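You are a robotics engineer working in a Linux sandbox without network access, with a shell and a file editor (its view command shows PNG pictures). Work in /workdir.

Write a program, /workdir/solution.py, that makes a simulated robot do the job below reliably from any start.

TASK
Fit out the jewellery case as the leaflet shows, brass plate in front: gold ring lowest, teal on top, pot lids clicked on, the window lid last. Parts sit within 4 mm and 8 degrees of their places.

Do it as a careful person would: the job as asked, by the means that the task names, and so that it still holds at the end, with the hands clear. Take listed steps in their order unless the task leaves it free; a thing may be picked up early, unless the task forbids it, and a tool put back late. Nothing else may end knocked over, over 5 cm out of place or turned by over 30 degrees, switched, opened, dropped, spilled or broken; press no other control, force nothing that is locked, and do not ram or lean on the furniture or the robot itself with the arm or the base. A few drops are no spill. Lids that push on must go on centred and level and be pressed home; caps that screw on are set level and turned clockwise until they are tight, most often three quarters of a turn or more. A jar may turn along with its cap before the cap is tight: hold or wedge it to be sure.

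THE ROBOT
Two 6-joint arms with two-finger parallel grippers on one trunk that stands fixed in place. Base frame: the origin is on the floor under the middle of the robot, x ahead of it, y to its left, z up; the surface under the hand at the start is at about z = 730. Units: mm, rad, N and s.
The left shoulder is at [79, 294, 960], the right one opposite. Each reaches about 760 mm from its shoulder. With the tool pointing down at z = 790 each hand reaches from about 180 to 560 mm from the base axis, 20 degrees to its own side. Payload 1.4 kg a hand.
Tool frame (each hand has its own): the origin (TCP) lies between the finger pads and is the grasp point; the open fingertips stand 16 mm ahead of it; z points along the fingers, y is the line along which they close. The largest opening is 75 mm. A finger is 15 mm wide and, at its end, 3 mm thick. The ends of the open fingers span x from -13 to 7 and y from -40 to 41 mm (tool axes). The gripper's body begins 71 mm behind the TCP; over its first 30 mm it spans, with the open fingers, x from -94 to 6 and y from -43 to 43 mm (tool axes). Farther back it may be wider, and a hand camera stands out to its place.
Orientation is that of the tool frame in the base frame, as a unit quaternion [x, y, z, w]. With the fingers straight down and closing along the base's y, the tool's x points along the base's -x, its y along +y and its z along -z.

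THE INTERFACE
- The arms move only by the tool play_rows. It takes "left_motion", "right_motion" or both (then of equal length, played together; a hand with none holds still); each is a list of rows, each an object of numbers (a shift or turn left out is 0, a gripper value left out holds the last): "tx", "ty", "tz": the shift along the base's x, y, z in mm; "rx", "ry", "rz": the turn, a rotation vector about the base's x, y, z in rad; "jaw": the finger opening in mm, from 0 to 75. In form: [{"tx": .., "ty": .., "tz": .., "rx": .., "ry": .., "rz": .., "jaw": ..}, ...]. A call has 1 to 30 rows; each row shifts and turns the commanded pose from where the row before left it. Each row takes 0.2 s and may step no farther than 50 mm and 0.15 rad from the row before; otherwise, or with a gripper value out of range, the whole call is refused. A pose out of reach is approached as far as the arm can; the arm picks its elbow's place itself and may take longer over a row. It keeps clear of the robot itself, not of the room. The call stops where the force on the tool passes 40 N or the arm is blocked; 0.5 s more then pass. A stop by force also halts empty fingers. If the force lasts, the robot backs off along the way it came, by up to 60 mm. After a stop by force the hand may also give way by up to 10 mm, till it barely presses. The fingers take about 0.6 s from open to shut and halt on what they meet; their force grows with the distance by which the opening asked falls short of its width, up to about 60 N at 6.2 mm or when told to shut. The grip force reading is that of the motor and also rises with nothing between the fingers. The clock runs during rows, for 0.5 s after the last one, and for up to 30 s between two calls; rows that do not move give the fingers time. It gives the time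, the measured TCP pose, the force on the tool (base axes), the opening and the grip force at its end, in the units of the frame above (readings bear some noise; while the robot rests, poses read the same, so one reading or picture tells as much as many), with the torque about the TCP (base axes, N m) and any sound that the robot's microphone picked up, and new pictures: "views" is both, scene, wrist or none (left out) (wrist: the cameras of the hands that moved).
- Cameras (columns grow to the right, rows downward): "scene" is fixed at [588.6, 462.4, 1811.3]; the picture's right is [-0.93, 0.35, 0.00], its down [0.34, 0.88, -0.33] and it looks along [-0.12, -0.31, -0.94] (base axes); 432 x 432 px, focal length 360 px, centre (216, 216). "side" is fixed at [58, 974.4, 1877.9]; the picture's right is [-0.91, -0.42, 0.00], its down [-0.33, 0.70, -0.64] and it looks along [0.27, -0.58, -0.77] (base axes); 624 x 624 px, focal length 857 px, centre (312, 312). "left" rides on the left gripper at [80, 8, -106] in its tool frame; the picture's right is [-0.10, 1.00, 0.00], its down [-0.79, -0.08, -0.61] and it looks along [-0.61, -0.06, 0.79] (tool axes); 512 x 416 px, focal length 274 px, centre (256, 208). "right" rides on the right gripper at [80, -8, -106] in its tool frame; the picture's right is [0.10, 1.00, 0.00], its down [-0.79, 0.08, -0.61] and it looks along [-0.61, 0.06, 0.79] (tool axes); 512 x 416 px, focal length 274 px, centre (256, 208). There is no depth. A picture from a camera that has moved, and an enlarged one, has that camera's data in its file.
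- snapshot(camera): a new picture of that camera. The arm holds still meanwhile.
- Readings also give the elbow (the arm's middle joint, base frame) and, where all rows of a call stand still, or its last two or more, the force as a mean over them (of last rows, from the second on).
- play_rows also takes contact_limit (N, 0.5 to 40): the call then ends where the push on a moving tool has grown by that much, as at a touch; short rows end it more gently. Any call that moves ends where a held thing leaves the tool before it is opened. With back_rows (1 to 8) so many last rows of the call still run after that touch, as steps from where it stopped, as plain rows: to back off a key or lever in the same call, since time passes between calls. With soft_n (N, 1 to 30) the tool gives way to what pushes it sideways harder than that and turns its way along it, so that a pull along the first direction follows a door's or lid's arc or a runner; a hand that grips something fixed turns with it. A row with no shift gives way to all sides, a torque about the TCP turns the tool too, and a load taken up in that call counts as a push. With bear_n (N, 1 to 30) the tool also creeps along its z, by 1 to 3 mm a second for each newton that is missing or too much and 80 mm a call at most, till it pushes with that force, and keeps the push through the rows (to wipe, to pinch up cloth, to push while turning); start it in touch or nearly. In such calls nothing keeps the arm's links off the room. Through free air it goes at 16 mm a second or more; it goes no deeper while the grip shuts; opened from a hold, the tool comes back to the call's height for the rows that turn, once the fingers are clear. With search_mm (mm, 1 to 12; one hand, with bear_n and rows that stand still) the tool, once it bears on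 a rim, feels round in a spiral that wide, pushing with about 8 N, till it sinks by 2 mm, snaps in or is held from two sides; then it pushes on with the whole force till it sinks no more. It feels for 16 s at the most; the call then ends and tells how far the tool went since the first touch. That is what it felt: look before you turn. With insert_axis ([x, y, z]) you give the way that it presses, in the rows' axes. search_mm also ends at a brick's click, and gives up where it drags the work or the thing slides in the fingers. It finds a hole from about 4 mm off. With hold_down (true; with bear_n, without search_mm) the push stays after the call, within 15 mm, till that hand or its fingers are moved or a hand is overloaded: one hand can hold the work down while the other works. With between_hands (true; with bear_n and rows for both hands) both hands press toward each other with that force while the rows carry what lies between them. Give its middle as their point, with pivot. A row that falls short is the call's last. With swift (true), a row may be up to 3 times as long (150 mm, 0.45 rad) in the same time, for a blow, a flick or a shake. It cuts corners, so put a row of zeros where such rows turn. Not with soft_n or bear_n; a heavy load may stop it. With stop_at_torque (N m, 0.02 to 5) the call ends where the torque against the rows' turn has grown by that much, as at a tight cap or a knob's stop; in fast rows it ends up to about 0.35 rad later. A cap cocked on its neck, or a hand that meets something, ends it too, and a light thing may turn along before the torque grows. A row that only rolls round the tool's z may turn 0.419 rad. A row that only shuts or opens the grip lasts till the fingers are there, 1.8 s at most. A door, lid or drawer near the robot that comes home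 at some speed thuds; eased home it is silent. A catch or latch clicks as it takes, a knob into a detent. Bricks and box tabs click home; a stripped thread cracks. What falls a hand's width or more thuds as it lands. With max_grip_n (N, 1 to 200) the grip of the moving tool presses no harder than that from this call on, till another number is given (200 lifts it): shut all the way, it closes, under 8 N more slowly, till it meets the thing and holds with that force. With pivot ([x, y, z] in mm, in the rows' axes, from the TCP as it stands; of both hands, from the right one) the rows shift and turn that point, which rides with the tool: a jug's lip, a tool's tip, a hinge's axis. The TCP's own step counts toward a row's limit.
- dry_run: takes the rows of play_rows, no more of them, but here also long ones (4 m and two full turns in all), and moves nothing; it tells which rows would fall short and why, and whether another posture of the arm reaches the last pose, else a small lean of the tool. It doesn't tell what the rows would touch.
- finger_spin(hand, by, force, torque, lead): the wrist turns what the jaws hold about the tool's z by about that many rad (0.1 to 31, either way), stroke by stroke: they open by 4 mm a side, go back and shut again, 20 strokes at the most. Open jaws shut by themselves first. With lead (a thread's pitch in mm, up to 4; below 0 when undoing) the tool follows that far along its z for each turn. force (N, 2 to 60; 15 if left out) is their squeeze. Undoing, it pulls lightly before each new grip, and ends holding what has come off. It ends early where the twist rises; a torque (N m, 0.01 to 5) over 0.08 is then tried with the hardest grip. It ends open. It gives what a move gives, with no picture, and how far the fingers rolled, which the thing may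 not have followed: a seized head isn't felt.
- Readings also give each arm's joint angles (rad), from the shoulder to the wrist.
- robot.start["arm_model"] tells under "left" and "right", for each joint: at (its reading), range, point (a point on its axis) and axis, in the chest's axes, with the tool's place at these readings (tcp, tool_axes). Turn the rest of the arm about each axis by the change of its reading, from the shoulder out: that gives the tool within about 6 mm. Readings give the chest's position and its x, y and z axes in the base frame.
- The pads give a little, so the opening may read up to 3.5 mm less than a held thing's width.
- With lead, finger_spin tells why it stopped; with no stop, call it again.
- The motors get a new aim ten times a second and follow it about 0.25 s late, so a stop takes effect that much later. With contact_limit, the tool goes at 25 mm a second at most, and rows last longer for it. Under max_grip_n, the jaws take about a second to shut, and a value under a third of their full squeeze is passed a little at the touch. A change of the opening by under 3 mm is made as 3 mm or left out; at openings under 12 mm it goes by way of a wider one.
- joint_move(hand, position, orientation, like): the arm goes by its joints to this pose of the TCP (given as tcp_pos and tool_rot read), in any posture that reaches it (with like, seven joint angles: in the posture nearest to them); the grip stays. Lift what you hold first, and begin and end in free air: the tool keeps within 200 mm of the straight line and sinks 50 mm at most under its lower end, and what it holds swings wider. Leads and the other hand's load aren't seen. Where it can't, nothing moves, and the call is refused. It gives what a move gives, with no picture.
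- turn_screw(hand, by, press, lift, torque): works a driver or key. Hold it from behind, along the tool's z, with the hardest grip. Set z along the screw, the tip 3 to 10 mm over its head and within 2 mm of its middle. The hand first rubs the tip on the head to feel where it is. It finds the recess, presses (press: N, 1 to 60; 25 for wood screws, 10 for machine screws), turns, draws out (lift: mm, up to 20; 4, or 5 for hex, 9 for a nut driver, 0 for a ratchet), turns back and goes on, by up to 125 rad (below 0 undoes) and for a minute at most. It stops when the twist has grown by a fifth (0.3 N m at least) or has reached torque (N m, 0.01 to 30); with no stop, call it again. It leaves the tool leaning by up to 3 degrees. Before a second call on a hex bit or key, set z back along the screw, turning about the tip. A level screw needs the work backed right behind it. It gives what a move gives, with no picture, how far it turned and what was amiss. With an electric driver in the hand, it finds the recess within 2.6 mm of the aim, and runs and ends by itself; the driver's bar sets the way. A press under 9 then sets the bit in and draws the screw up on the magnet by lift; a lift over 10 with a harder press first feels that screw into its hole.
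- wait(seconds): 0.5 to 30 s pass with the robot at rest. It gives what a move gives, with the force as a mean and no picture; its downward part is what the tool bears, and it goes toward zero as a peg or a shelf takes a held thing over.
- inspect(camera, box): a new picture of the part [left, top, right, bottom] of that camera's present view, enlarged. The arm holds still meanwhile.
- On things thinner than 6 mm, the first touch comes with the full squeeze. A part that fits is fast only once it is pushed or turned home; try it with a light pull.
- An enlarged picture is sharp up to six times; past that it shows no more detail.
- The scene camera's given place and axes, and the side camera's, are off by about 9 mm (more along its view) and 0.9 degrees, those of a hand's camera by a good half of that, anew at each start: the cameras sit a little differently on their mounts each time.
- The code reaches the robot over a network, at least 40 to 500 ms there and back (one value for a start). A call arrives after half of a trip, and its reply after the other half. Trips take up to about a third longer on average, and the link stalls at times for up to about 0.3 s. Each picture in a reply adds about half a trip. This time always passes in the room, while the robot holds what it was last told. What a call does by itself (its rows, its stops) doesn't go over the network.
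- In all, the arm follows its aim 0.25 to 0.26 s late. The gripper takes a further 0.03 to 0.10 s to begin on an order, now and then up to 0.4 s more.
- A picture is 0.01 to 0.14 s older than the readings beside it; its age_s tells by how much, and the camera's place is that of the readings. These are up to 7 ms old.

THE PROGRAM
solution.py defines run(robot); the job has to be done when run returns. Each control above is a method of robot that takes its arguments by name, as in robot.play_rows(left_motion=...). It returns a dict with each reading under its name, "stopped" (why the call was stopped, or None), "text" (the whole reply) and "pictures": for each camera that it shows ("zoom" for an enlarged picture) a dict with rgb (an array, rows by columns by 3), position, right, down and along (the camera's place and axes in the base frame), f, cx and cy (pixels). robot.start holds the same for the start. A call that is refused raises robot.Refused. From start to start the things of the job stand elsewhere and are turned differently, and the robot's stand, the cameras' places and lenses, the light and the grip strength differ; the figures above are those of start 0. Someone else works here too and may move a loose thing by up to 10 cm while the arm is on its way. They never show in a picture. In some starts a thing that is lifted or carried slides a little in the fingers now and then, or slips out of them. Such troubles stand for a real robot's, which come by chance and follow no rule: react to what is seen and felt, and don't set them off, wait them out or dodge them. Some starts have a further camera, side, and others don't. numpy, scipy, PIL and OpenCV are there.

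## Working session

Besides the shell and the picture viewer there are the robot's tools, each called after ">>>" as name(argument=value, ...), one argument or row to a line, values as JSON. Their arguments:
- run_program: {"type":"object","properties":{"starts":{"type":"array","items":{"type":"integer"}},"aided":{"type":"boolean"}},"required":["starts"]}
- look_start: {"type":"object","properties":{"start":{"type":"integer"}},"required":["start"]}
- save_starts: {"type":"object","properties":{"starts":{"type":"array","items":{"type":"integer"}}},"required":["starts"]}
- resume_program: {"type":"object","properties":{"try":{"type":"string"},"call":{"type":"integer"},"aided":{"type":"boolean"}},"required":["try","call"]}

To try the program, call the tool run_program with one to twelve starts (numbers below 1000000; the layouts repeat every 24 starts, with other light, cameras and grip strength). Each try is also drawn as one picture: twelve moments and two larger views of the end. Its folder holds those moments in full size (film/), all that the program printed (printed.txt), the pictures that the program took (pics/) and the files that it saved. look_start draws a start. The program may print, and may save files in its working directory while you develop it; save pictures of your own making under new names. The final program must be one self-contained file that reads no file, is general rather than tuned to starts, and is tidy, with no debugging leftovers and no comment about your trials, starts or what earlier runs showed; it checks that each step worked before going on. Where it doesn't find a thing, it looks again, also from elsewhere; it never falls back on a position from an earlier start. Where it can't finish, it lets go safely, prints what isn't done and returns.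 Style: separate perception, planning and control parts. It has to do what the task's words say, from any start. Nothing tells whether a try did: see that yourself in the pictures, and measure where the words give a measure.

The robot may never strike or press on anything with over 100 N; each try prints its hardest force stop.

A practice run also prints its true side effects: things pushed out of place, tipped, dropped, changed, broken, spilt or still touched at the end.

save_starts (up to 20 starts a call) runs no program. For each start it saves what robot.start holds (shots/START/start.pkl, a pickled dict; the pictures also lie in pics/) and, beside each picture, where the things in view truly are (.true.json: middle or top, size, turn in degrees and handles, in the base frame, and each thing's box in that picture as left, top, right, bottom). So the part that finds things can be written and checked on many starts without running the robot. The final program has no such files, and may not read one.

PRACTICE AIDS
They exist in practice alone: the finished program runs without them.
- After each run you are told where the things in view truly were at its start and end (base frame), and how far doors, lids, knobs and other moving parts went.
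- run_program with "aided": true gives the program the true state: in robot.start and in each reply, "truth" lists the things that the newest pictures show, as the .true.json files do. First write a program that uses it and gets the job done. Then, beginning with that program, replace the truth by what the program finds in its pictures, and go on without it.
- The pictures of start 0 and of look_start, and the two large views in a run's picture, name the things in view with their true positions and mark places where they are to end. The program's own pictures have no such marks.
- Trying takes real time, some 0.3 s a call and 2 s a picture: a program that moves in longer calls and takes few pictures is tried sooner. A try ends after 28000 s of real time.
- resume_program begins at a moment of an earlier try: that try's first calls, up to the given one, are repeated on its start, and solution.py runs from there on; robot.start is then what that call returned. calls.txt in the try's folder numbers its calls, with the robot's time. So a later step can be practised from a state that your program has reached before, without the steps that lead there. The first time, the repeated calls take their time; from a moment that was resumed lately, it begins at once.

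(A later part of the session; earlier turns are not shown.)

>>> run_program(
  starts=[156,165,144,150,152,162,147,151,154,158],
)

```text
start 156: the program ran to its end; ended at 2465 s after 1259 calls; force stops 0; side effects: none; picture: runs/039_start156/film.png
truly, at the start (base frame, mm): walnut jewellery case middle [494.0, 130.0, 764.0], turned -90.0 degrees; long divider middle [385.0, 410.0, 758.0], turned -90.0 degrees; short divider middle [345.0, 410.0, 758.0], turned -90.0 degrees; short divider middle [305.0, 410.0, 758.0], turned -90.0 degrees; pink ring roll middle [600.0, -312.0, 754.0], turned 90.0 degrees; pink ring roll middle [288.0, -258.0, 754.0], turned 160.0 degrees; pink ring roll middle [627.0, -218.0, 753.0], turned 73.0 degrees; blue watch pillow middle [445.0, -304.0, 754.0], turned 100.0 degrees; black ring post middle [279.0, 112.0, 758.0], turned 170.0 degrees; gold band ring middle [335.0, 90.0, 740.0], turned -90.0 degrees; silver band ring middle [335.0, 30.0, 740.0], turned -90.0 degrees; teal band ring middle [335.0, 150.0, 740.0], turned -90.0 degrees; white earring pot middle [434.0, -136.0, 752.0], turned 156.0 degrees; red earring pot middle [450.0, -230.0, 752.0], turned -90.0 degrees; green earring pot middle [450.0, -60.0, 752.0], turned -90.0 degrees; window lid middle [520.0, 410.0, 755.0], turned -90.0 degrees
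truly, at the end (base frame, mm): walnut jewellery case middle [495.0, 129.0, 764.0], turned -90.0 degrees; long divider middle [495.0, 129.0, 759.0], turned 90.0 degrees; short divider middle [496.0, 91.0, 759.0], turned -180.0 degrees; short divider middle [496.0, 167.0, 759.0], turned -180.0 degrees; pink ring roll middle [534.0, 184.0, 760.0], turned 93.0 degrees; pink ring roll middle [535.0, 229.0, 760.0], turned 93.0 degrees; pink ring roll middle [534.0, 207.0, 760.0], turned 92.0 degrees; blue watch pillow middle [535.0, 53.0, 760.0], turned -91.0 degrees; black ring post middle [535.0, 130.0, 764.0], turned -109.0 degrees; gold band ring middle [533.0, 129.0, 754.0], turned -58.0 degrees; silver band ring middle [533.0, 130.0, 763.0], turned -45.0 degrees; teal band ring middle [534.0, 129.0, 772.0], turned -75.0 degrees; white earring pot middle [455.0, 206.0, 758.0], turned 141.0 degrees; red earring pot middle [457.0, 129.0, 758.0], turned -59.0 degrees; green earring pot middle [456.0, 52.0, 758.0], turned -43.0 degrees; window lid middle [495.0, 130.0, 805.0], turned -90.0 degrees

start 165: the program ran to its end; ended at 1042 s after 553 calls; force stops 0; side effects: none; picture: runs/039_start165/film.png
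truly, at the start (base frame, mm): walnut jewellery case middle [443.0, 108.0, 764.0], turned -90.0 degrees; long divider middle [335.0, 389.0, 758.0], turned -90.0 degrees; short divider middle [295.0, 389.0, 758.0], turned -90.0 degrees; short divider middle [255.0, 390.0, 758.0], turned -90.0 degrees; pink ring roll middle [408.0, -300.0, 754.0], turned -94.0 degrees; pink ring roll middle [595.0, -152.0, 751.0], turned 76.0 degrees; pink ring roll middle [497.0, -77.0, 754.0], turned 133.0 degrees; blue watch pillow middle [497.0, -326.0, 754.0], turned 85.0 degrees; black ring post middle [226.0, 139.0, 758.0], turned 96.0 degrees; gold band ring middle [283.0, 69.0, 740.0], turned -90.0 degrees; silver band ring middle [283.0, 9.0, 740.0], turned -90.0 degrees; teal band ring middle [284.0, 129.0, 740.0], turned -90.0 degrees; white earring pot middle [390.0, -159.0, 752.0], turned -170.0 degrees; red earring pot middle [397.0, -251.0, 752.0], turned -90.0 degrees; green earring pot middle [415.0, -77.0, 752.0], turned 104.0 degrees; window lid middle [470.0, 388.0, 755.0], turned -90.0 degrees
truly, at the end (base frame, mm): walnut jewellery case middle [442.0, 108.0, 764.0], turned -90.0 degrees; long divider middle [443.0, 108.0, 759.0], turned 90.0 degrees; short divider middle [443.0, 71.0, 759.0], turned 180.0 degrees; short divider middle [444.0, 146.0, 759.0], turned 180.0 degrees; pink ring roll middle [484.0, 207.0, 760.0], turned 90.0 degrees; pink ring roll middle [261.0, 191.0, 754.0], turned -177.0 degrees; pink ring roll middle [482.0, 163.0, 760.0], turned -90.0 degrees; blue watch pillow middle [483.0, 32.0, 760.0], turned -90.0 degrees; black ring post middle [483.0, 108.0, 764.0], turned 178.0 degrees; gold band ring middle [283.0, 69.0, 740.0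], turned -90.0 degrees; silver band ring middle [283.0, 9.0, 740.0], turned -90.0 degrees; teal band ring middle [284.0, 129.0, 740.0], turned -90.0 degrees; white earring pot middle [390.0, -159.0, 752.0], turned -170.0 degrees; red earring pot middle [397.0, -251.0, 752.0], turned -90.0 degrees; green earring pot middle [415.0, -77.0, 752.0], turned 104.0 degrees; window lid middle [470.0, 388.0, 755.0], turned -90.0 degrees
GIVE UP the ring roll could not be brought to its place (the right arm stopped: stopped in row 2 (right hand): the arm was blocked; the commanded pose is now the measured one)

start 144: the program ran to its end; ended at 1999 s after 1162 calls; force stops 0; side effects: none; picture: runs/039_start144/film.png
truly, at the start (base frame, mm): walnut jewellery case middle [539.0, 170.0, 764.0], turned -89.0 degrees; long divider middle [425.0, 448.0, 758.0], turned -89.0 degrees; short divider middle [385.0, 447.0, 758.0], turned -89.0 degrees; short divider middle [345.0, 447.0, 758.0], turned -89.0 degrees; pink ring roll middle [424.0, -281.0, 754.0], turned 137.0 degrees; pink ring roll middle [612.0, -25.0, 754.0], turned 148.0 degrees; pink ring roll middle [592.0, -152.0, 754.0], turned -84.0 degrees; blue watch pillow middle [335.0, -99.0, 754.0], turned -171.0 degrees; black ring post middle [336.0, 305.0, 758.0], turned -35.0 degrees; gold band ring middle [388.0, 141.0, 740.0], turned 149.0 degrees; silver band ring middle [381.0, 67.0, 740.0], turned -89.0 degrees; teal band ring middle [392.0, 197.0, 740.0], turned 89.0 degrees; white earring pot middle [499.0, -106.0, 752.0], turned -89.0 degrees; red earring pot middle [513.0, -181.0, 752.0], turned 179.0 degrees; green earring pot middle [498.0, -21.0, 752.0], turned -89.0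 degrees; window lid middle [560.0, 450.0, 755.0], turned -89.0 degrees
truly, at the end (base frame, mm): walnut jewellery case middle [536.0, 170.0, 764.0], turned -89.0 degrees; long divider middle [537.0, 170.0, 759.0], turned 91.0 degrees; short divider middle [538.0, 132.0, 759.0], turned -179.0 degrees; short divider middle [537.0, 208.0, 759.0], turned -179.0 degrees; pink ring roll middle [576.0, 271.0, 760.0], turned 94.0 degrees; pink ring roll middle [575.0, 248.0, 760.0], turned 91.0 degrees; pink ring roll middle [575.0, 224.0, 760.0], turned -85.0 degrees; blue watch pillow middle [578.0, 95.0, 760.0], turned 92.0 degrees; black ring post middle [576.0, 171.0, 764.0], turned -63.0 degrees; gold band ring middle [575.0, 172.0, 754.0], turned 166.0 degrees; silver band ring middle [575.0, 172.0, 763.0], turned -57.0 degrees; teal band ring middle [576.0, 172.0, 772.0], turned 75.0 degrees; white earring pot middle [497.0, 245.0, 758.0], turned -25.0 degrees; red earring pot middle [498.0, 169.0, 758.0], turned -114.0 degrees; green earring pot middle [499.0, 93.0, 758.0], turned -132.0 degrees; window lid middle [538.0, 170.0, 805.0], turned -89.0 degrees

start 150: the program ran to its end; ended at 2540 s after 1313 calls; force stops 0; side effects: none; picture: runs/039_start150/film.png
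truly, at the start (base frame, mm): walnut jewellery case middle [544.0, 80.0, 764.0], turned -90.0 degrees; long divider middle [435.0, 360.0, 758.0], turned -90.0 degrees; short divider middle [395.0, 360.0, 758.0], turned -90.0 degrees; short divider middle [355.0, 360.0, 758.0], turned -90.0 degrees; pink ring roll middle [592.0, -335.0, 754.0], turned 63.0 degrees; pink ring roll middle [629.0, -147.0, 754.0], turned -108.0 degrees; pink ring roll middle [504.0, -385.0, 752.0], turned 54.0 degrees; blue watch pillow middle [671.0, -261.0, 753.0], turned 149.0 degrees; black ring post middle [354.0, 206.0, 758.0], turned -104.0 degrees; gold band ring middle [385.0, 40.0, 740.0], turned -90.0 degrees; silver band ring middle [385.0, -20.0, 740.0], turned -90.0 degrees; teal band ring middle [385.0, 100.0, 740.0], turned -90.0 degrees; white earring pot middle [500.0, -195.0, 752.0], turned -90.0 degrees; red earring pot middle [500.0, -280.0, 752.0], turned -90.0 degrees; green earring pot middle [500.0, -110.0, 752.0], turned -90.0 degrees; window lid middle [570.0, 360.0, 755.0], turned -90.0 degrees
truly, at the end (base frame, mm): walnut jewellery case middle [544.0, 79.0, 764.0], turned -90.0 degrees; long divider middle [546.0, 79.0, 759.0], turned -90.0 degrees; short divider middle [545.0, 41.0, 759.0], turned 180.0 degrees; short divider middle [546.0, 117.0, 759.0], turned 180.0 degrees; pink ring roll middle [586.0, 132.0, 760.0], turned 93.0 degrees; pink ring roll middle [587.0, 155.0, 760.0], turned -90.0 degrees; pink ring roll middle [587.0, 179.0, 760.0], turned 92.0 degrees; blue watch pillow middle [585.0, 3.0, 760.0], turned 90.0 degrees; black ring post middle [584.0, 80.0, 764.0], turned -136.0 degrees; gold band ring middle [583.0, 81.0, 754.0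], turned -43.0 degrees; silver band ring middle [585.0, 80.0, 763.0], turned -62.0 degrees; teal band ring middle [585.0, 80.0, 772.0], turned -92.0 degrees; white earring pot middle [507.0, 156.0, 758.0], turned -11.0 degrees; red earring pot middle [506.0, 79.0, 758.0], turned -86.0 degrees; green earring pot middle [506.0, 3.0, 758.0], turned -119.0 degrees; window lid middle [546.0, 80.0, 805.0], turned -90.0 degrees

start 152: the program ran to its end; ended at 2168 s after 1260 calls; force stops 0; side effects: none; picture: runs/039_start152/film.png
truly, at the start (base frame, mm): walnut jewellery case middle [486.0, 78.0, 764.0], turned -89.0 degrees; long divider middle [371.0, 355.0, 758.0], turned -89.0 degrees; short divider middle [331.0, 355.0, 758.0], turned -89.0 degrees; short divider middle [291.0, 354.0, 758.0], turned -89.0 degrees; pink ring roll middle [582.0, -209.0, 754.0], turned -121.0 degrees; pink ring roll middle [459.0, -357.0, 754.0], turned 18.0 degrees; pink ring roll middle [639.0, -280.0, 751.0], turned -111.0 degrees; blue watch pillow middle [565.0, -125.0, 754.0], turned 13.0 degrees; black ring post middle [321.0, 230.0, 758.0], turned 87.0 degrees; gold band ring middle [315.0, 14.0, 740.0], turned -124.0 degrees; silver band ring middle [329.0, -25.0, 740.0], turned -89.0 degrees; teal band ring middle [326.0, 95.0, 740.0], turned -89.0 degrees; white earring pot middle [447.0, -198.0, 752.0], turned -89.0 degrees; red earring pot middle [449.0, -283.0, 752.0], turned -89.0 degrees; green earring pot middle [445.0, -113.0, 752.0], turned -89.0 degrees; window lid middle [506.0, 358.0, 755.0], turned -89.0 degrees
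truly, at the end (base frame, mm): walnut jewellery case middle [485.0, 77.0, 764.0], turned -89.0 degrees; long divider middle [487.0, 77.0, 759.0], turned 91.0 degrees; short divider middle [487.0, 40.0, 759.0], turned -179.0 degrees; short divider middle [486.0, 115.0, 759.0], turned -179.0 degrees; pink ring roll middle [525.0, 133.0, 760.0], turned 92.0 degrees; pink ring roll middle [523.0, 177.0, 760.0], turned 93.0 degrees; pink ring roll middle [524.0, 154.0, 760.0], turned -88.0 degrees; blue watch pillow middle [526.0, 3.0, 760.0], turned 92.0 degrees; black ring post middle [525.0, 79.0, 764.0], turned -1.0 degrees; gold band ring middle [524.0, 80.0, 754.0], turned -92.0 degrees; silver band ring middle [525.0, 80.0, 763.0], turned -42.0 degrees; teal band ring middle [525.0, 80.0, 772.0], turned -90.0 degrees; white earring pot middle [445.0, 153.0, 758.0], turned -26.0 degrees; red earring pot middle [447.0, 76.0, 758.0], turned -10.0 degrees; green earring pot middle [449.0, 1.0, 758.0], turned -88.0 degrees; window lid middle [486.0, 78.0, 805.0], turned -89.0 degrees

start 162: the program ran to its end; ended at 1914 s after 1099 calls; force stops 0; side effects: none; picture: runs/039_start162/film.png
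truly, at the start (base frame, mm): walnut jewellery case middle [495.0, 224.0, 764.0], turned -89.0 degrees; long divider middle [383.0, 502.0, 758.0], turned -89.0 degrees; short divider middle [343.0, 502.0, 758.0], turned -89.0 degrees; short divider middle [303.0, 501.0, 758.0], turned -89.0 degrees; pink ring roll middle [579.0, 56.0, 754.0], turned 69.0 degrees; pink ring roll middle [599.0, -194.0, 754.0], turned -121.0 degrees; pink ring roll middle [544.0, -5.0, 754.0], turned -92.0 degrees; blue watch pillow middle [403.0, -208.0, 754.0], turned -170.0 degrees; black ring post middle [336.0, 345.0, 758.0], turned -24.0 degrees; gold band ring middle [336.0, 182.0, 740.0], turned -89.0 degrees; silver band ring middle [337.0, 122.0, 740.0], turned -89.0 degrees; teal band ring middle [336.0, 242.0, 740.0], turned -89.0 degrees; white earring pot middle [454.0, -52.0, 752.0], turned -89.0 degrees; red earring pot middle [455.0, -137.0, 752.0], turned -89.0 degrees; green earring pot middle [439.0, 23.0, 752.0], turned 27.0 degrees; window lid middle [518.0, 504.0, 755.0], turned -89.0 degrees
truly, at the end (base frame, mm): walnut jewellery case middle [495.0, 223.0, 764.0], turned -89.0 degrees; long divider middle [496.0, 223.0, 759.0], turned 91.0 degrees; short divider middle [496.0, 185.0, 759.0], turned -179.0 degrees; short divider middle [496.0, 261.0, 759.0], turned -179.0 degrees; pink ring roll middle [536.0, 277.0, 760.0], turned 94.0 degrees; pink ring roll middle [534.0, 324.0, 760.0], turned -87.0 degrees; pink ring roll middle [534.0, 300.0, 760.0], turned -89.0 degrees; blue watch pillow middle [538.0, 147.0, 760.0], turned 91.0 degrees; black ring post middle [535.0, 224.0, 764.0], turned -51.0 degrees; gold band ring middle [534.0, 224.0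, 754.0], turned -103.0 degrees; silver band ring middle [536.0, 224.0, 763.0], turned -44.0 degrees; teal band ring middle [536.0, 226.0, 772.0], turned -88.0 degrees; white earring pot middle [456.0, 299.0, 758.0], turned 9.0 degrees; red earring pot middle [457.0, 224.0, 758.0], turned -42.0 degrees; green earring pot middle [457.0, 147.0, 758.0], turned 59.0 degrees; window lid middle [495.0, 224.0, 805.0], turned -89.0 degrees

start 147: the program ran to its end; ended at 2175 s after 1190 calls; force stops 0; side effects: none; picture: runs/039_start147/film.png
truly, at the start (base frame, mm): walnut jewellery case middle [494.0, 68.0, 764.0], turned -89.0 degrees; long divider middle [379.0, 345.0, 758.0], turned -89.0 degrees; short divider middle [339.0, 345.0, 758.0], turned -89.0 degrees; short divider middle [299.0, 344.0, 758.0], turned -89.0 degrees; pink ring roll middle [583.0, -282.0, 754.0], turned 144.0 degrees; pink ring roll middle [522.0, -352.0, 754.0], turned -10.0 degrees; pink ring roll middle [375.0, -380.0, 754.0], turned 94.0 degrees; blue watch pillow middle [268.0, -199.0, 752.0], turned 107.0 degrees; black ring post middle [280.0, 204.0, 758.0], turned -164.0 degrees; gold band ring middle [336.0, 24.0, 740.0], turned -89.0 degrees; silver band ring middle [337.0, -36.0, 740.0], turned -89.0 degrees; teal band ring middle [335.0, 84.0, 740.0], turned -89.0 degrees; white earring pot middle [456.0, -208.0, 752.0], turned -89.0 degrees; red earring pot middle [458.0, -293.0, 752.0], turned -89.0 degrees; green earring pot middle [454.0, -123.0, 752.0], turned -89.0 degrees; window lid middle [514.0, 348.0, 755.0], turned -89.0 degrees
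truly, at the end (base frame, mm): walnut jewellery case middle [494.0, 68.0, 764.0], turned -89.0 degrees; long divider middle [495.0, 68.0, 759.0], turned 91.0 degrees; short divider middle [496.0, 30.0, 759.0], turned -178.0 degrees; short divider middle [494.0, 105.0, 759.0], turned -179.0 degrees; pink ring roll middle [535.0, 146.0, 760.0], turned -87.0 degrees; pink ring roll middle [535.0, 124.0, 760.0], turned 94.0 degrees; pink ring roll middle [534.0, 169.0, 760.0], turned -86.0 degrees; blue watch pillow middle [537.0, -6.0, 760.0], turned 92.0 degrees; black ring post middle [534.0, 69.0, 764.0], turned -75.0 degrees; gold band ring middle [533.0, 70.0, 754.0], turned -60.0 degrees; silver band ring middle [533.0, 70.0, 763.0], turned -30.0 degrees; teal band ring middle [534.0, 69.0, 772.0], turned -60.0 degrees; white earring pot middle [455.0, 143.0, 758.0], turned -116.0 degrees; red earring pot middle [456.0, 66.0, 758.0], turned -31.0 degrees; green earring pot middle [458.0, -10.0, 758.0], turned -102.0 degrees; window lid middle [496.0, 68.0, 805.0], turned -89.0 degrees

start 151: the program ran to its end; ended at 2656 s after 1365 calls; force stops 0; side effects: none; picture: runs/039_start151/film.png
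truly, at the start (base frame, mm): walnut jewellery case middle [438.0, 168.0, 764.0], turned -91.0 degrees; long divider middle [333.0, 450.0, 758.0], turned -91.0 degrees; short divider middle [293.0, 450.0, 758.0], turned -91.0 degrees; short divider middle [253.0, 451.0, 758.0], turned -91.0 degrees; pink ring roll middle [479.0, -115.0, 754.0], turned 179.0 degrees; pink ring roll middle [518.0, -93.0, 754.0], turned -4.0 degrees; pink ring roll middle [311.0, -278.0, 754.0], turned 86.0 degrees; blue watch pillow middle [539.0, -258.0, 754.0], turned -15.0 degrees; black ring post middle [237.0, 267.0, 758.0], turned -155.0 degrees; gold band ring middle [259.0, 138.0, 740.0], turned 4.0 degrees; silver band ring middle [277.0, 70.0, 740.0], turned -91.0 degrees; teal band ring middle [279.0, 190.0, 740.0], turned -91.0 degrees; white earring pot middle [390.0, -106.0, 752.0], turned -91.0 degrees; red earring pot middle [380.0, -176.0, 752.0], turned 55.0 degrees; green earring pot middle [382.0, -1.0, 752.0], turned -119.0 degrees; window lid middle [468.0, 447.0, 755.0], turned -91.0 degrees
truly, at the end (base frame, mm): walnut jewellery case middle [438.0, 168.0, 764.0], turned -91.0 degrees; long divider middle [439.0, 168.0, 759.0], turned 89.0 degrees; short divider middle [438.0, 130.0, 759.0], turned 179.0 degrees; short divider middle [440.0, 205.0, 759.0], turned 179.0 degrees; pink ring roll middle [481.0, 220.0, 760.0], turned -88.0 degrees; pink ring roll middle [480.0, 243.0, 760.0], turned -88.0 degrees; pink ring roll middle [480.0, 264.0, 760.0], turned 91.0 degrees; blue watch pillow middle [477.0, 93.0, 760.0], turned 90.0 degrees; black ring post middle [478.0, 167.0, 764.0], turned -109.0 degrees; gold band ring middle [477.0, 168.0,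 754.0], turned 70.0 degrees; silver band ring middle [477.0, 168.0, 763.0], turned -61.0 degrees; teal band ring middle [478.0, 167.0, 772.0], turned -61.0 degrees; white earring pot middle [401.0, 246.0, 758.0], turned -91.0 degrees; red earring pot middle [400.0, 168.0, 758.0], turned 115.0 degrees; green earring pot middle [398.0, 92.0, 758.0], turned -69.0 degrees; window lid middle [438.0, 169.0, 805.0], turned -91.0 degrees

start 154: the program ran to its end; ended at 2574 s after 1352 calls; force stops 0; side effects: none; picture: runs/039_start154/film.png
truly, at the start (base frame, mm): walnut jewellery case middle [547.0, 97.0, 764.0], turned -91.0 degrees; long divider middle [440.0, 378.0, 758.0], turned -91.0 degrees; short divider middle [400.0, 379.0, 758.0], turned -91.0 degrees; short divider middle [360.0, 379.0, 758.0], turned -91.0 degrees; pink ring roll middle [332.0, -199.0, 754.0], turned -78.0 degrees; pink ring roll middle [419.0, -327.0, 754.0], turned 128.0 degrees; pink ring roll middle [358.0, -69.0, 754.0], turned 176.0 degrees; blue watch pillow middle [684.0, -238.0, 752.0], turned 9.0 degrees; black ring post middle [344.0, 178.0, 758.0], turned 52.0 degrees; gold band ring middle [387.0, 59.0, 740.0], turned -91.0 degrees; silver band ring middle [387.0, -1.0, 740.0], turned -91.0 degrees; teal band ring middle [388.0, 119.0, 740.0], turned -91.0 degrees; white earring pot middle [485.0, -159.0, 752.0], turned 1.0 degrees; red earring pot middle [499.0, -262.0, 752.0], turned -91.0 degrees; green earring pot middle [501.0, -92.0, 752.0], turned -91.0 degrees; window lid middle [575.0, 377.0, 755.0], turned -91.0 degrees
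truly, at the end (base frame, mm): walnut jewellery case middle [549.0, 97.0, 764.0], turned -91.0 degrees; long divider middle [549.0, 97.0, 759.0], turned -91.0 degrees; short divider middle [549.0, 59.0, 759.0], turned 179.0 degrees; short divider middle [550.0, 135.0, 759.0], turned 179.0 degrees; pink ring roll middle [592.0, 197.0, 760.0], turned -88.0 degrees; pink ring roll middle [591.0, 150.0, 760.0], turned 92.0 degrees; pink ring roll middle [589.0, 174.0, 760.0], turned -91.0 degrees; blue watch pillow middle [586.0, 22.0, 760.0], turned 88.0 degrees; black ring post middle [588.0, 97.0, 764.0], turned 35.0 degrees; gold band ring middle [587.0, 97.0, 754.0], turned -57.0 degrees; silver band ring middle [587.0, 98.0, 763.0], turned -59.0 degrees; teal band ring middle [588.0, 98.0, 772.0], turned -93.0 degrees; white earring pot middle [512.0, 174.0, 758.0], turned -54.0 degrees; red earring pot middle [511.0, 98.0, 758.0], turned -74.0 degrees; green earring pot middle [509.0, 21.0, 758.0], turned -59.0 degrees; window lid middle [549.0, 97.0, 805.0], turned -91.0 degrees

start 158: the program ran to its end; ended at 2491 s after 1314 calls; force stops 0; side effects: none; picture: runs/039_start158/film.png
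truly, at the start (base frame, mm): walnut jewellery case middle [494.0, 130.0, 764.0], turned -90.0 degrees; long divider middle [385.0, 410.0, 758.0], turned -90.0 degrees; short divider middle [345.0, 410.0, 758.0], turned -90.0 degrees; short divider middle [305.0, 410.0, 758.0], turned -90.0 degrees; pink ring roll middle [671.0, -145.0, 748.0], turned 31.0 degrees; pink ring roll middle [549.0, -86.0, 754.0], turned 89.0 degrees; pink ring roll middle [309.0, -312.0, 754.0], turned -72.0 degrees; blue watch pillow middle [565.0, -307.0, 754.0], turned -178.0 degrees; black ring post middle [316.0, 278.0, 758.0], turned 104.0 degrees; gold band ring middle [335.0, 90.0, 740.0], turned -90.0 degrees; silver band ring middle [351.0, 23.0, 740.0], turned 161.0 degrees; teal band ring middle [335.0, 150.0, 740.0], turned -90.0 degrees; white earring pot middle [450.0, -145.0, 752.0], turned -90.0 degrees; red earring pot middle [450.0, -230.0, 752.0], turned -90.0 degrees; green earring pot middle [450.0, -60.0, 752.0], turned -90.0 degrees; window lid middle [520.0, 410.0, 755.0], turned -90.0 degrees
truly, at the end (base frame, mm): walnut jewellery case middle [494.0, 130.0, 764.0], turned -90.0 degrees; long divider middle [496.0, 129.0, 759.0], turned 90.0 degrees; short divider middle [495.0, 92.0, 759.0], turned 180.0 degrees; short divider middle [495.0, 167.0, 759.0], turned 180.0 degrees; pink ring roll middle [534.0, 206.0, 760.0], turned 90.0 degrees; pink ring roll middle [536.0, 183.0, 760.0], turned 93.0 degrees; pink ring roll middle [535.0, 230.0, 760.0], turned -88.0 degrees; blue watch pillow middle [534.0, 54.0, 760.0], turned -91.0 degrees; black ring post middle [534.0, 130.0, 764.0], turned 52.0 degrees; gold band ring middle [533.0, 131.0, 754.0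], turned -61.0 degrees; silver band ring middle [533.0, 131.0, 763.0], turned 179.0 degrees; teal band ring middle [533.0, 131.0, 772.0], turned -73.0 degrees; white earring pot middle [445.0, 219.0, 763.0], turned 2.0 degrees; red earring pot middle [456.0, 130.0, 758.0], turned -65.0 degrees; green earring pot middle [456.0, 54.0, 758.0], turned -86.0 degrees; window lid middle [520.0, 410.0, 755.0], turned -90.0 degrees
GIVE UP the white pot lid could not be brought to its place (no arm can take the white pot lid to its place)
```

```bash
cd /workdir; python3 dev/ov.py 039; tail -n 75 runs/039_start165/out.txt | grep -v "poise\|trim\|  case" | cut -c1-260
```

```text
039_start144 lodi:67 shdi:57 shdi:63 ripo:107p2 pi:46 riro:74p2 riro:87p2 riro:114p2(18*1) gori:41 siri:41 teri:34 grpo:50 repo:49 whpo:45 grpoli:57 repoli:59 whpoli:84 wili:58 | END sim 1999 real 3912 cpu 343
     {}
039_start147 lodi:62 shdi:68 shdi:66 ripo:51 pi:109p2(0*1) riro:85p2 riro:85p2 riro:93p2 gori:40 siri:41 teri:36 grpo:52 repo:48 whpo:59 grpoli:44 repoli:94 whpoli:65 wili:65 | END sim 2175 real 4355 cpu 360
     {}
039_start150 lodi:52 shdi:68 shdi:59 ripo:54 riro:81p2 riro:81p2 riro:84p2 pi:121p5T3 gori:37 siri:42 teri:39 grpo:54 repo:101p2 whpo:39 grpoli:65 repoli:165(6*6) whpoli:78p2 wili:66 | END sim 2540 real 4724 cpu 377
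     {'the fingers did not close on the pillow': 3}
039_start151 lodi:90 shdi:63 shdi:61 ripo:49 riro:89p2 riro:84p2 pi:205p2(0*6)T1 riro:128p3(18*1) gori:37 siri:37 teri:36 grpo:47 repo:39 whpo:48 grpoli:150(6*5) repoli:55 whpoli:67 wili:49 | END sim 2655 real 5448 cpu 411
     {'the pillow does not go in': 1}
039_start152 lodi:72 shdi:58 shdi:81(28*1) ripo:50 riro:85p2 pi:150(0*6)T1 riro:83p2 riro:75p2 gori:40 siri:37 teri:39 grpo:51 repo:107p2 whpo:47 grpoli:61 repoli:78 whpoli:72 wili:46 | END sim 2167 real 4269 cpu 356
     {'the pillow does not go in': 1}
039_start154 lodi:91 shdi:62 shdi:258(28*12)T1 riro:62 ripo:50 riro:83p2 riro:59 pi:45 gori:38 siri:38 teri:39 grpo:53 repo:44 whpo:50 grpoli:60 repoli:87(6*1) whpoli:146p3 wili:59 | END sim 2574 real 4975 cpu 371
     {'the short divider does not go in': 1}
039_start156 lodi:70 shdi:58 shdi:58 riro:83p2 ripo:47 pi:47 riro:77p2 riro:102p2(18*1) gori:35 siri:37 teri:36 grpo:44 repo:49 whpo:51 grpoli:106(6*1) repoli:120(6*4) whpoli:120p2(6*1)T1 wili:91p2 | END sim 2465 real 5069 cpu 386
     {'the case is not where it was': 1}
039_start158 lodi:61 shdi:54 shdi:65 riro:75p2 ripo:50 pi:47 riro:82p2 riro:83p2 gori:34 siri:41 teri:39 grpo:43 repo:53 whpo:46 grpoli:50 repoli:49 whpoli:412(6*2,50*1)T23 | END sim 2491 real 4722 cpu 404
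     {'the white pot lid does not go in': 1, 'the white pot lid does not come off its pot': 1, 'the white pot has come down on the wall of its seat': 2, 'no arm can take the white pot to its place': 9, 'the white pot could not be brought to its place (no arm can ta': 1, 'no arm can take the white pot lid to its place': 9, 'GIVE UP the white pot lid could not be brought to its place ': 1}
039_start162 lodi:70 shdi:86 shdi:63 ripo:44 pi:84p2 riro:111p2T1 riro:56 riro:58 gori:38 siri:38 teri:35 grpo:44 repo:60(3*1) whpo:51 grpoli:43 repoli:53 whpoli:89 wili:49 | END sim 1914 real 3735 cpu 322
     {'the fingers did not get down beside the ring roll': 1}
039_start165 lodi:86 shdi:59 shdi:59 ripo:49 riro:81p2 pi:45 riro:101p2T7 riro:46T12 | END sim 1041 real 2220 cpu 192
     {'the right arm stopped: stopped in row 2 (right hand): the arm ': 12, 'the right arm stopped: stopped in row 9 (right hand): the arm ': 1, 'the right arm stopped: stopped in row 4 (right hand): the arm ': 2, 'the right arm stopped: stopped in row 1 (right hand): the arm ': 4, 'GIVE UP the ring roll could not be brought to its place (the': 1}
486|    sink 30.6 [-1.7 -2.3 -1.3  0.9 19.9  3.5] 1.2
487|    sink 26.0 [-1.3 -0.4  0.0  9.5 14.5  1.6] 1.6
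488|    sink 21.7 [-0.6  0.0 -0.2 10.0  7.9 -3.4] 1.4
489|    sink 16.9 [ 0.4  0.0  0.3  9.1  1.0 -5.1] 0.8
490|    sink 13.0 [-1.3 -0.0 -0.6 10.8  7.4  9.8] 2.6
491|    sink 7.9 [ 0.5 -0.1  0.6 10.6 -2.0  9.6] 0.9
492|    sink 2.4 [-0.3 -2.8  1.0 -4.7 -2.9 -0.8] 2.1
493|    sink -1.3 [ 0.4 -2.7  1.3 -2.7 -8.4 -1.8] 2.3
495|   load 67 127 [ 1.9  0.0 -2.3 -0.3 19.0 -1.1] gap 20.1
495|   GATE ring roll 34 try 0 to 3.2: 3.9 3.9 [-1.4  7.1  3.9  5.1 30.0  1.5]
495|   line up [  1.3  -7.1  -0.7  -5.1 -30.0  -1.5]
499|    sink 0.8 [ 0.7  0.2 -0.8  2.1  6.6 -3.0] -2.6
501|   load 79 102 [  0.2   0.0  -0.1   0.0 -13.4  -2.4] gap 20.1
501|   GATE ring roll 0 try 0 to -1.0: -1.1 -1.1 [ -1.5  -0.6  -1.1  -4.7 -18.2   6.6]
507|  examine ring roll left 83 113 [-2.5  0.1 -0.5  0.0  0.9  0.1] 0.18
507| === 7 ring roll  sim 943 real 2034 cpu 171
507|  plan ring roll R w21 o41 s39/45 halt(247,191)t0 c11.1
509|   spot ring roll 76 97 [-2.0  1.5 -2.4 -0.4  0.3 -0.6]
512|   spot ring roll 68 112 [ 0.2 -0.1 -0.1  0.3 -0.7  0.1]
513|    sink 12.0 [  0.7  -0.5   1.0   7.6 -12.4   3.4] 2.6
514|    sink 4.3 [  0.8   0.1   1.7  10.3 -13.9   6.7] 3.4
515|    sink 3.3 [-3.4 -1.4 -3.3  2.2 13.3  5.9] 3.1
516|    sink 0.2 [-0.5 -0.6  0.1  7.2  2.9  3.8] 2.0
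517|   gap 20.1 of 21 28.5
520|   load 62 54 [  4.6   0.2   7.1   6.1 213.9  -2.1] gap 20.1
520|  replan ring roll R w21 o41 s45/57 halt(247,191)t0 c10.5
521|   load 70 52 [-0.2  0.1  0.4  2.2  0.2  5.8] gap 20.1
523|    sink 19.1 [ 0.0  0.7  0.5 -2.3  3.2  0.0] 3.7
524|    sink 16.2 [-0.4 -0.2 -1.1 -8.9  5.9  0.6] 4.4
525|    sink 16.1 [ -0.6  -1.1  -3.8 -14.3   1.4   5.4] 6.0
526|    sink 15.8 [ -1.0  -1.8  -2.7 -18.2   3.5   5.4] 7.5
528|    TEXT stopped in row 1 (right hand): the arm was blocked; the commanded pose is now the measured one ['stopped in row 1 (right hand): the arm was blocked; the commanded pose is now the measured one']
528|    restart right [ 241.1  201.4  818.0]
529| TROUBLE the right arm stopped: stopped in row 1 (right hand): the arm was blocked; the commanded pose is now the measured one
530|    TEXT stopped in row 1 (right hand): the arm was blocked; the commanded pose is now the measured one ['stopped in row 1 (right hand): the arm was blocked; the commanded pose is now the measured one']
530|    restart right [ 241.0  201.3  817.8]
531| TROUBLE the right arm stopped: stopped in row 1 (right hand): the arm was blocked; the commanded pose is now the measured one
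532|    TEXT stopped in row 1 (right hand): the arm was blocked; the commanded pose is now the measured one ['stopped in row 1 (right hand): the arm was blocked; the commanded pose is now the measured one']
532|    restart right [ 241.0  201.2  817.7]
533| TROUBLE the right arm stopped: stopped in row 1 (right hand): the arm was blocked; the commanded pose is now the measured one
534|    TEXT stopped in row 1 (right hand): the arm was blocked; the commanded pose is now the measured one ['stopped in row 1 (right hand): the arm was blocked; the commanded pose is now the measured one']
534|    restart right [ 240.9  201.2  817.7]
535| TROUBLE the right arm stopped: stopped in row 1 (right hand): the arm was blocked; the commanded pose is now the measured one
536|    TEXT stopped in row 2 (right hand): the arm was blocked; the commanded pose is now the measured one ['stopped in row 2 (right hand): the arm was blocked; the commanded pose is now the measured one']
536|    restart right [ 241.0  201.2  817.7]
537| TROUBLE the right arm stopped: stopped in row 2 (right hand): the arm was blocked; the commanded pose is now the measured one
538|    TEXT stopped in row 2 (right hand): the arm was blocked; the commanded pose is now the measured one ['stopped in row 2 (right hand): the arm was blocked; the commanded pose is now the measured one']
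538|    restart right [ 241.0  201.2  817.7]
539| TROUBLE the right arm stopped: stopped in row 2 (right hand): the arm was blocked; the commanded pose is now the measured one
540|    TEXT stopped in row 2 (right hand): the arm was blocked; the commanded pose is now the measured one ['stopped in row 2 (right hand): the arm was blocked; the commanded pose is now the measured one']
540|    restart right [ 241.0  201.3  817.8]
541| TROUBLE the right arm stopped: stopped in row 2 (right hand): the arm was blocked; the commanded pose is now the measured one
542|    TEXT stopped in row 2 (right hand): the arm was blocked; the commanded pose is now the measured one ['stopped in row 2 (right hand): the arm was blocked; the commanded pose is now the measured one']
542|    restart right [ 241.0  201.3  817.8]
543| TROUBLE the right arm stopped: stopped in row 2 (right hand): the arm was blocked; the commanded pose is now the measured one
544|    TEXT stopped in row 2 (right hand): the arm was blocked; the commanded pose is now the measured one ['stopped in row 2 (right hand): the arm was blocked; the commanded pose is now the measured one']
544|    restart right [ 241.0  201.3  817.9]
545| TROUBLE the right arm stopped: stopped in row 2 (right hand): the arm was blocked; the commanded pose is now the measured one
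546|    TEXT stopped in row 2 (right hand): the arm was blocked; the commanded pose is now the measured one ['stopped in row 2 (right hand): the arm was blocked; the commanded pose is now the measured one']
546|    restart right [ 241.0  201.4  817.9]
547| TROUBLE the right arm stopped: stopped in row 2 (right hand): the arm was blocked; the commanded pose is now the measured one
548|    TEXT stopped in row 2 (right hand): the arm was blocked; the commanded pose is now the measured one ['stopped in row 2 (right hand): the arm was blocked; the commanded pose is now the measured one']
548|    restart right [ 241.0  201.4  817.9]
549| TROUBLE the right arm stopped: stopped in row 2 (right hand): the arm was blocked; the commanded pose is now the measured one
550|    TEXT stopped in row 2 (right hand): the arm was blocked; the commanded pose is now the measured one ['stopped in row 2 (right hand): the arm was blocked; the commanded pose is now the measured one']
550|    restart right [ 241.0  201.4  817.9]
551| TROUBLE the right arm stopped: stopped in row 2 (right hand): the arm was blocked; the commanded pose is now the measured one
551| GIVE UP the ring roll could not be brought to its place (the right arm stopped: stopped in row 2 (right hand): the arm was blocked; the commanded pose is now the measured one)
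553| END sim 1041 real 2220 cpu 192
```

```bash
cd /workdir; grep -n "=== 6" -A60 runs/039_start165/out.txt | grep -v "poise\|trim\|  case" | cut -d- -f2- | cut -c1-200 | head -60; grep -h "blocked" runs/039_start165/calls.txt | cut -c1-300 | head -8; ls runs/039_start165/film runs/039_start165/k | tail -30 | tr '\n' ' '
```

```text
421:406| === 6 ring roll  sim 780 real 1711 cpu 147
406|  plan ring roll R w21 o41 s22/23 halt(248,206)t0 c4.9
407|   spot ring roll 71 104 [ 3.3  1.6  3.0 -2.2 -0.6  0.3]
407|   spot ring roll 73 94 [ 4.7 -1.9  1.0 -1.7  0.4  0.4]
410|   spot ring roll 72 160 [-1.9  3.5 -3.2  0.8  0.8  0.0]
412|    sink 14.2 [ 0.2 -1.2 -0.9 -5.5  3.9 -0.8] 2.6
413|    sink 4.8 [  3.3   1.6   3.5  12.3 -10.3   1.2] 2.2
414|    sink -0.3 [ 1.6  0.2  0.3 10.5 -3.1  3.8] 3.0
415|   gap 20.1 of 21 28.7
418|   load 61 82 [ -2.6   0.1   0.6   0.5 -20.5  -2.3] gap 20.1
420|    sink 17.7 [-0.7  0.8  1.4  4.6  6.8  1.6] 2.1
421|    sink 13.1 [ 0.2  1.5  0.6  7.7  1.9  2.8] 1.1
422|    sink 11.2 [ 0.8  1.7 -2.1  8.4 -1.3  1.8] 3.8
423|    sink 10.8 [ 0.9  1.6 -3.6  7.8 -2.1  1.8] 5.0
424|    sink 10.9 [ 0.6  0.8 -3.1  6.2 -1.4  1.8] 6.2
425|    sink 10.2 [ 0.7  1.0 -2.3  6.1 -1.4  1.8] 7.8
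428|    TEXT stopped in row 2 (right hand): the arm was blocked; the commanded pose is now the measured one ['stopped in row 2 (right hand): the arm was blocked; the commanded pose is now the measured
428|    restart right [ 237.8  253.7  798.2]
429| TROUBLE the right arm stopped: stopped in row 2 (right hand): the arm was blocked; the commanded pose is now the measured one
431|    TEXT stopped in row 2 (right hand): the arm was blocked; the commanded pose is now the measured one ['stopped in row 2 (right hand): the arm was blocked; the commanded pose is now the measured
431|    restart right [ 237.7  253.3  798.1]
432| TROUBLE the right arm stopped: stopped in row 2 (right hand): the arm was blocked; the commanded pose is now the measured one
434|    TEXT stopped in row 2 (right hand): the arm was blocked; the commanded pose is now the measured one ['stopped in row 2 (right hand): the arm was blocked; the commanded pose is now the measured
434|    restart right [ 237.7  253.1  797.8]
435| TROUBLE the right arm stopped: stopped in row 2 (right hand): the arm was blocked; the commanded pose is now the measured one
438|    TEXT stopped in row 9 (right hand): the arm was blocked; the commanded pose is now the measured one ['stopped in row 9 (right hand): the arm was blocked; the commanded pose is now the measured
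438|    restart right [ 236.8  250.5  853.9]
439| TROUBLE the right arm stopped: stopped in row 9 (right hand): the arm was blocked; the commanded pose is now the measured one
441|    TEXT stopped in row 4 (right hand): the arm was blocked; the commanded pose is now the measured one ['stopped in row 4 (right hand): the arm was blocked; the commanded pose is now the measured
441|    restart right [ 236.4  249.3  860.5]
442| TROUBLE the right arm stopped: stopped in row 4 (right hand): the arm was blocked; the commanded pose is now the measured one
444|    TEXT stopped in row 4 (right hand): the arm was blocked; the commanded pose is now the measured one ['stopped in row 4 (right hand): the arm was blocked; the commanded pose is now the measured
444|    restart right [ 236.2  248.6  869.6]
445| TROUBLE the right arm stopped: stopped in row 4 (right hand): the arm was blocked; the commanded pose is now the measured one
446|    TEXT stopped in row 2 (right hand): the arm was blocked; the commanded pose is now the measured one ['stopped in row 2 (right hand): the arm was blocked; the commanded pose is now the measured
446|    restart right [ 236.1  248.3  869.5]
447| TROUBLE the right arm stopped: stopped in row 2 (right hand): the arm was blocked; the commanded pose is now the measured one
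449|  plan ring roll L w21 o41 s0/13 h0 t13 c1.4
452|   spot ring roll 77 93 [ 2.3 -7.5  1.6 -1.2  0.0 -0.0]
452|   spot teal ring 75 57 [-2.5 -5.5  4.8 -0.2 -0.0 -0.0]
452|  plan ring roll L w21 o41 s1/13 h0 t13 c1.4
453|   spot ring roll 76 94 [ 1.5  0.5  0.2 -0.1 -0.7  0.2]
453|   spot gold ring 74 46 [-1.5 -5.5  4.0 -0.1  0.1 -0.0]
453|   spot teal ring 75 58 [ 1.3  1.2  0.8 -0.1  0.2 -0.1]
456|   spot ring roll 62 141 [-0.1 -0.3 -0.7 -0.1  0.1 -0.0]
462|    sink 8.5 [-5.7  4.8  1.3 30.5 40.9 -2.1] 2.5
463|    sink 2.5 [-1.8  1.4  0.0 11.9 17.5 24.8] 1.9
464|    sink 0.1 [-1.4 -2.6 -0.1  4.9  8.0 11.1] 2.1
465|   gap 20.1 of 21 28.7
469|   load 69 180 [-3.4 -0.5  0.1 17.4  2.8 -2.2] gap 20.1
469|   line up [-5.1  1.2 -9.4  8.7 -9.9 13.2]
475|   load 65 176 [-0.1 -0.1  0.1  2.7 -3.2  1.3] gap 20.1
475|   line up [ -1.7  -3.5  -0.6 -22.8  21.8   0.2]
479|    sink 5.2 [  0.8  -3.9   5.3 -24.2  13.3  16.2] 1.8
480|    sink -0.4 [ -0.6  -2.8   1.2 -20.4  13.8  14.8] 2.4
0309.jpg 0312.jpg 0320.jpg 0322.jpg 0325.jpg 0334.jpg 0348.jpg 0355.jpg 0361.jpg 0363.jpg 0364.jpg 0367.jpg 0378.jpg 0382.jpg 0391.jpg 0400.jpg 0406.jpg 0407.jpg 0410.jpg 0452.jpg 0453.jpg 0456.jpg 0469.jpg 0475.jpg 0482.jpg 0495.jpg 0501.jpg 0507.jpg 0509.jpg 0512.jpg 
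```

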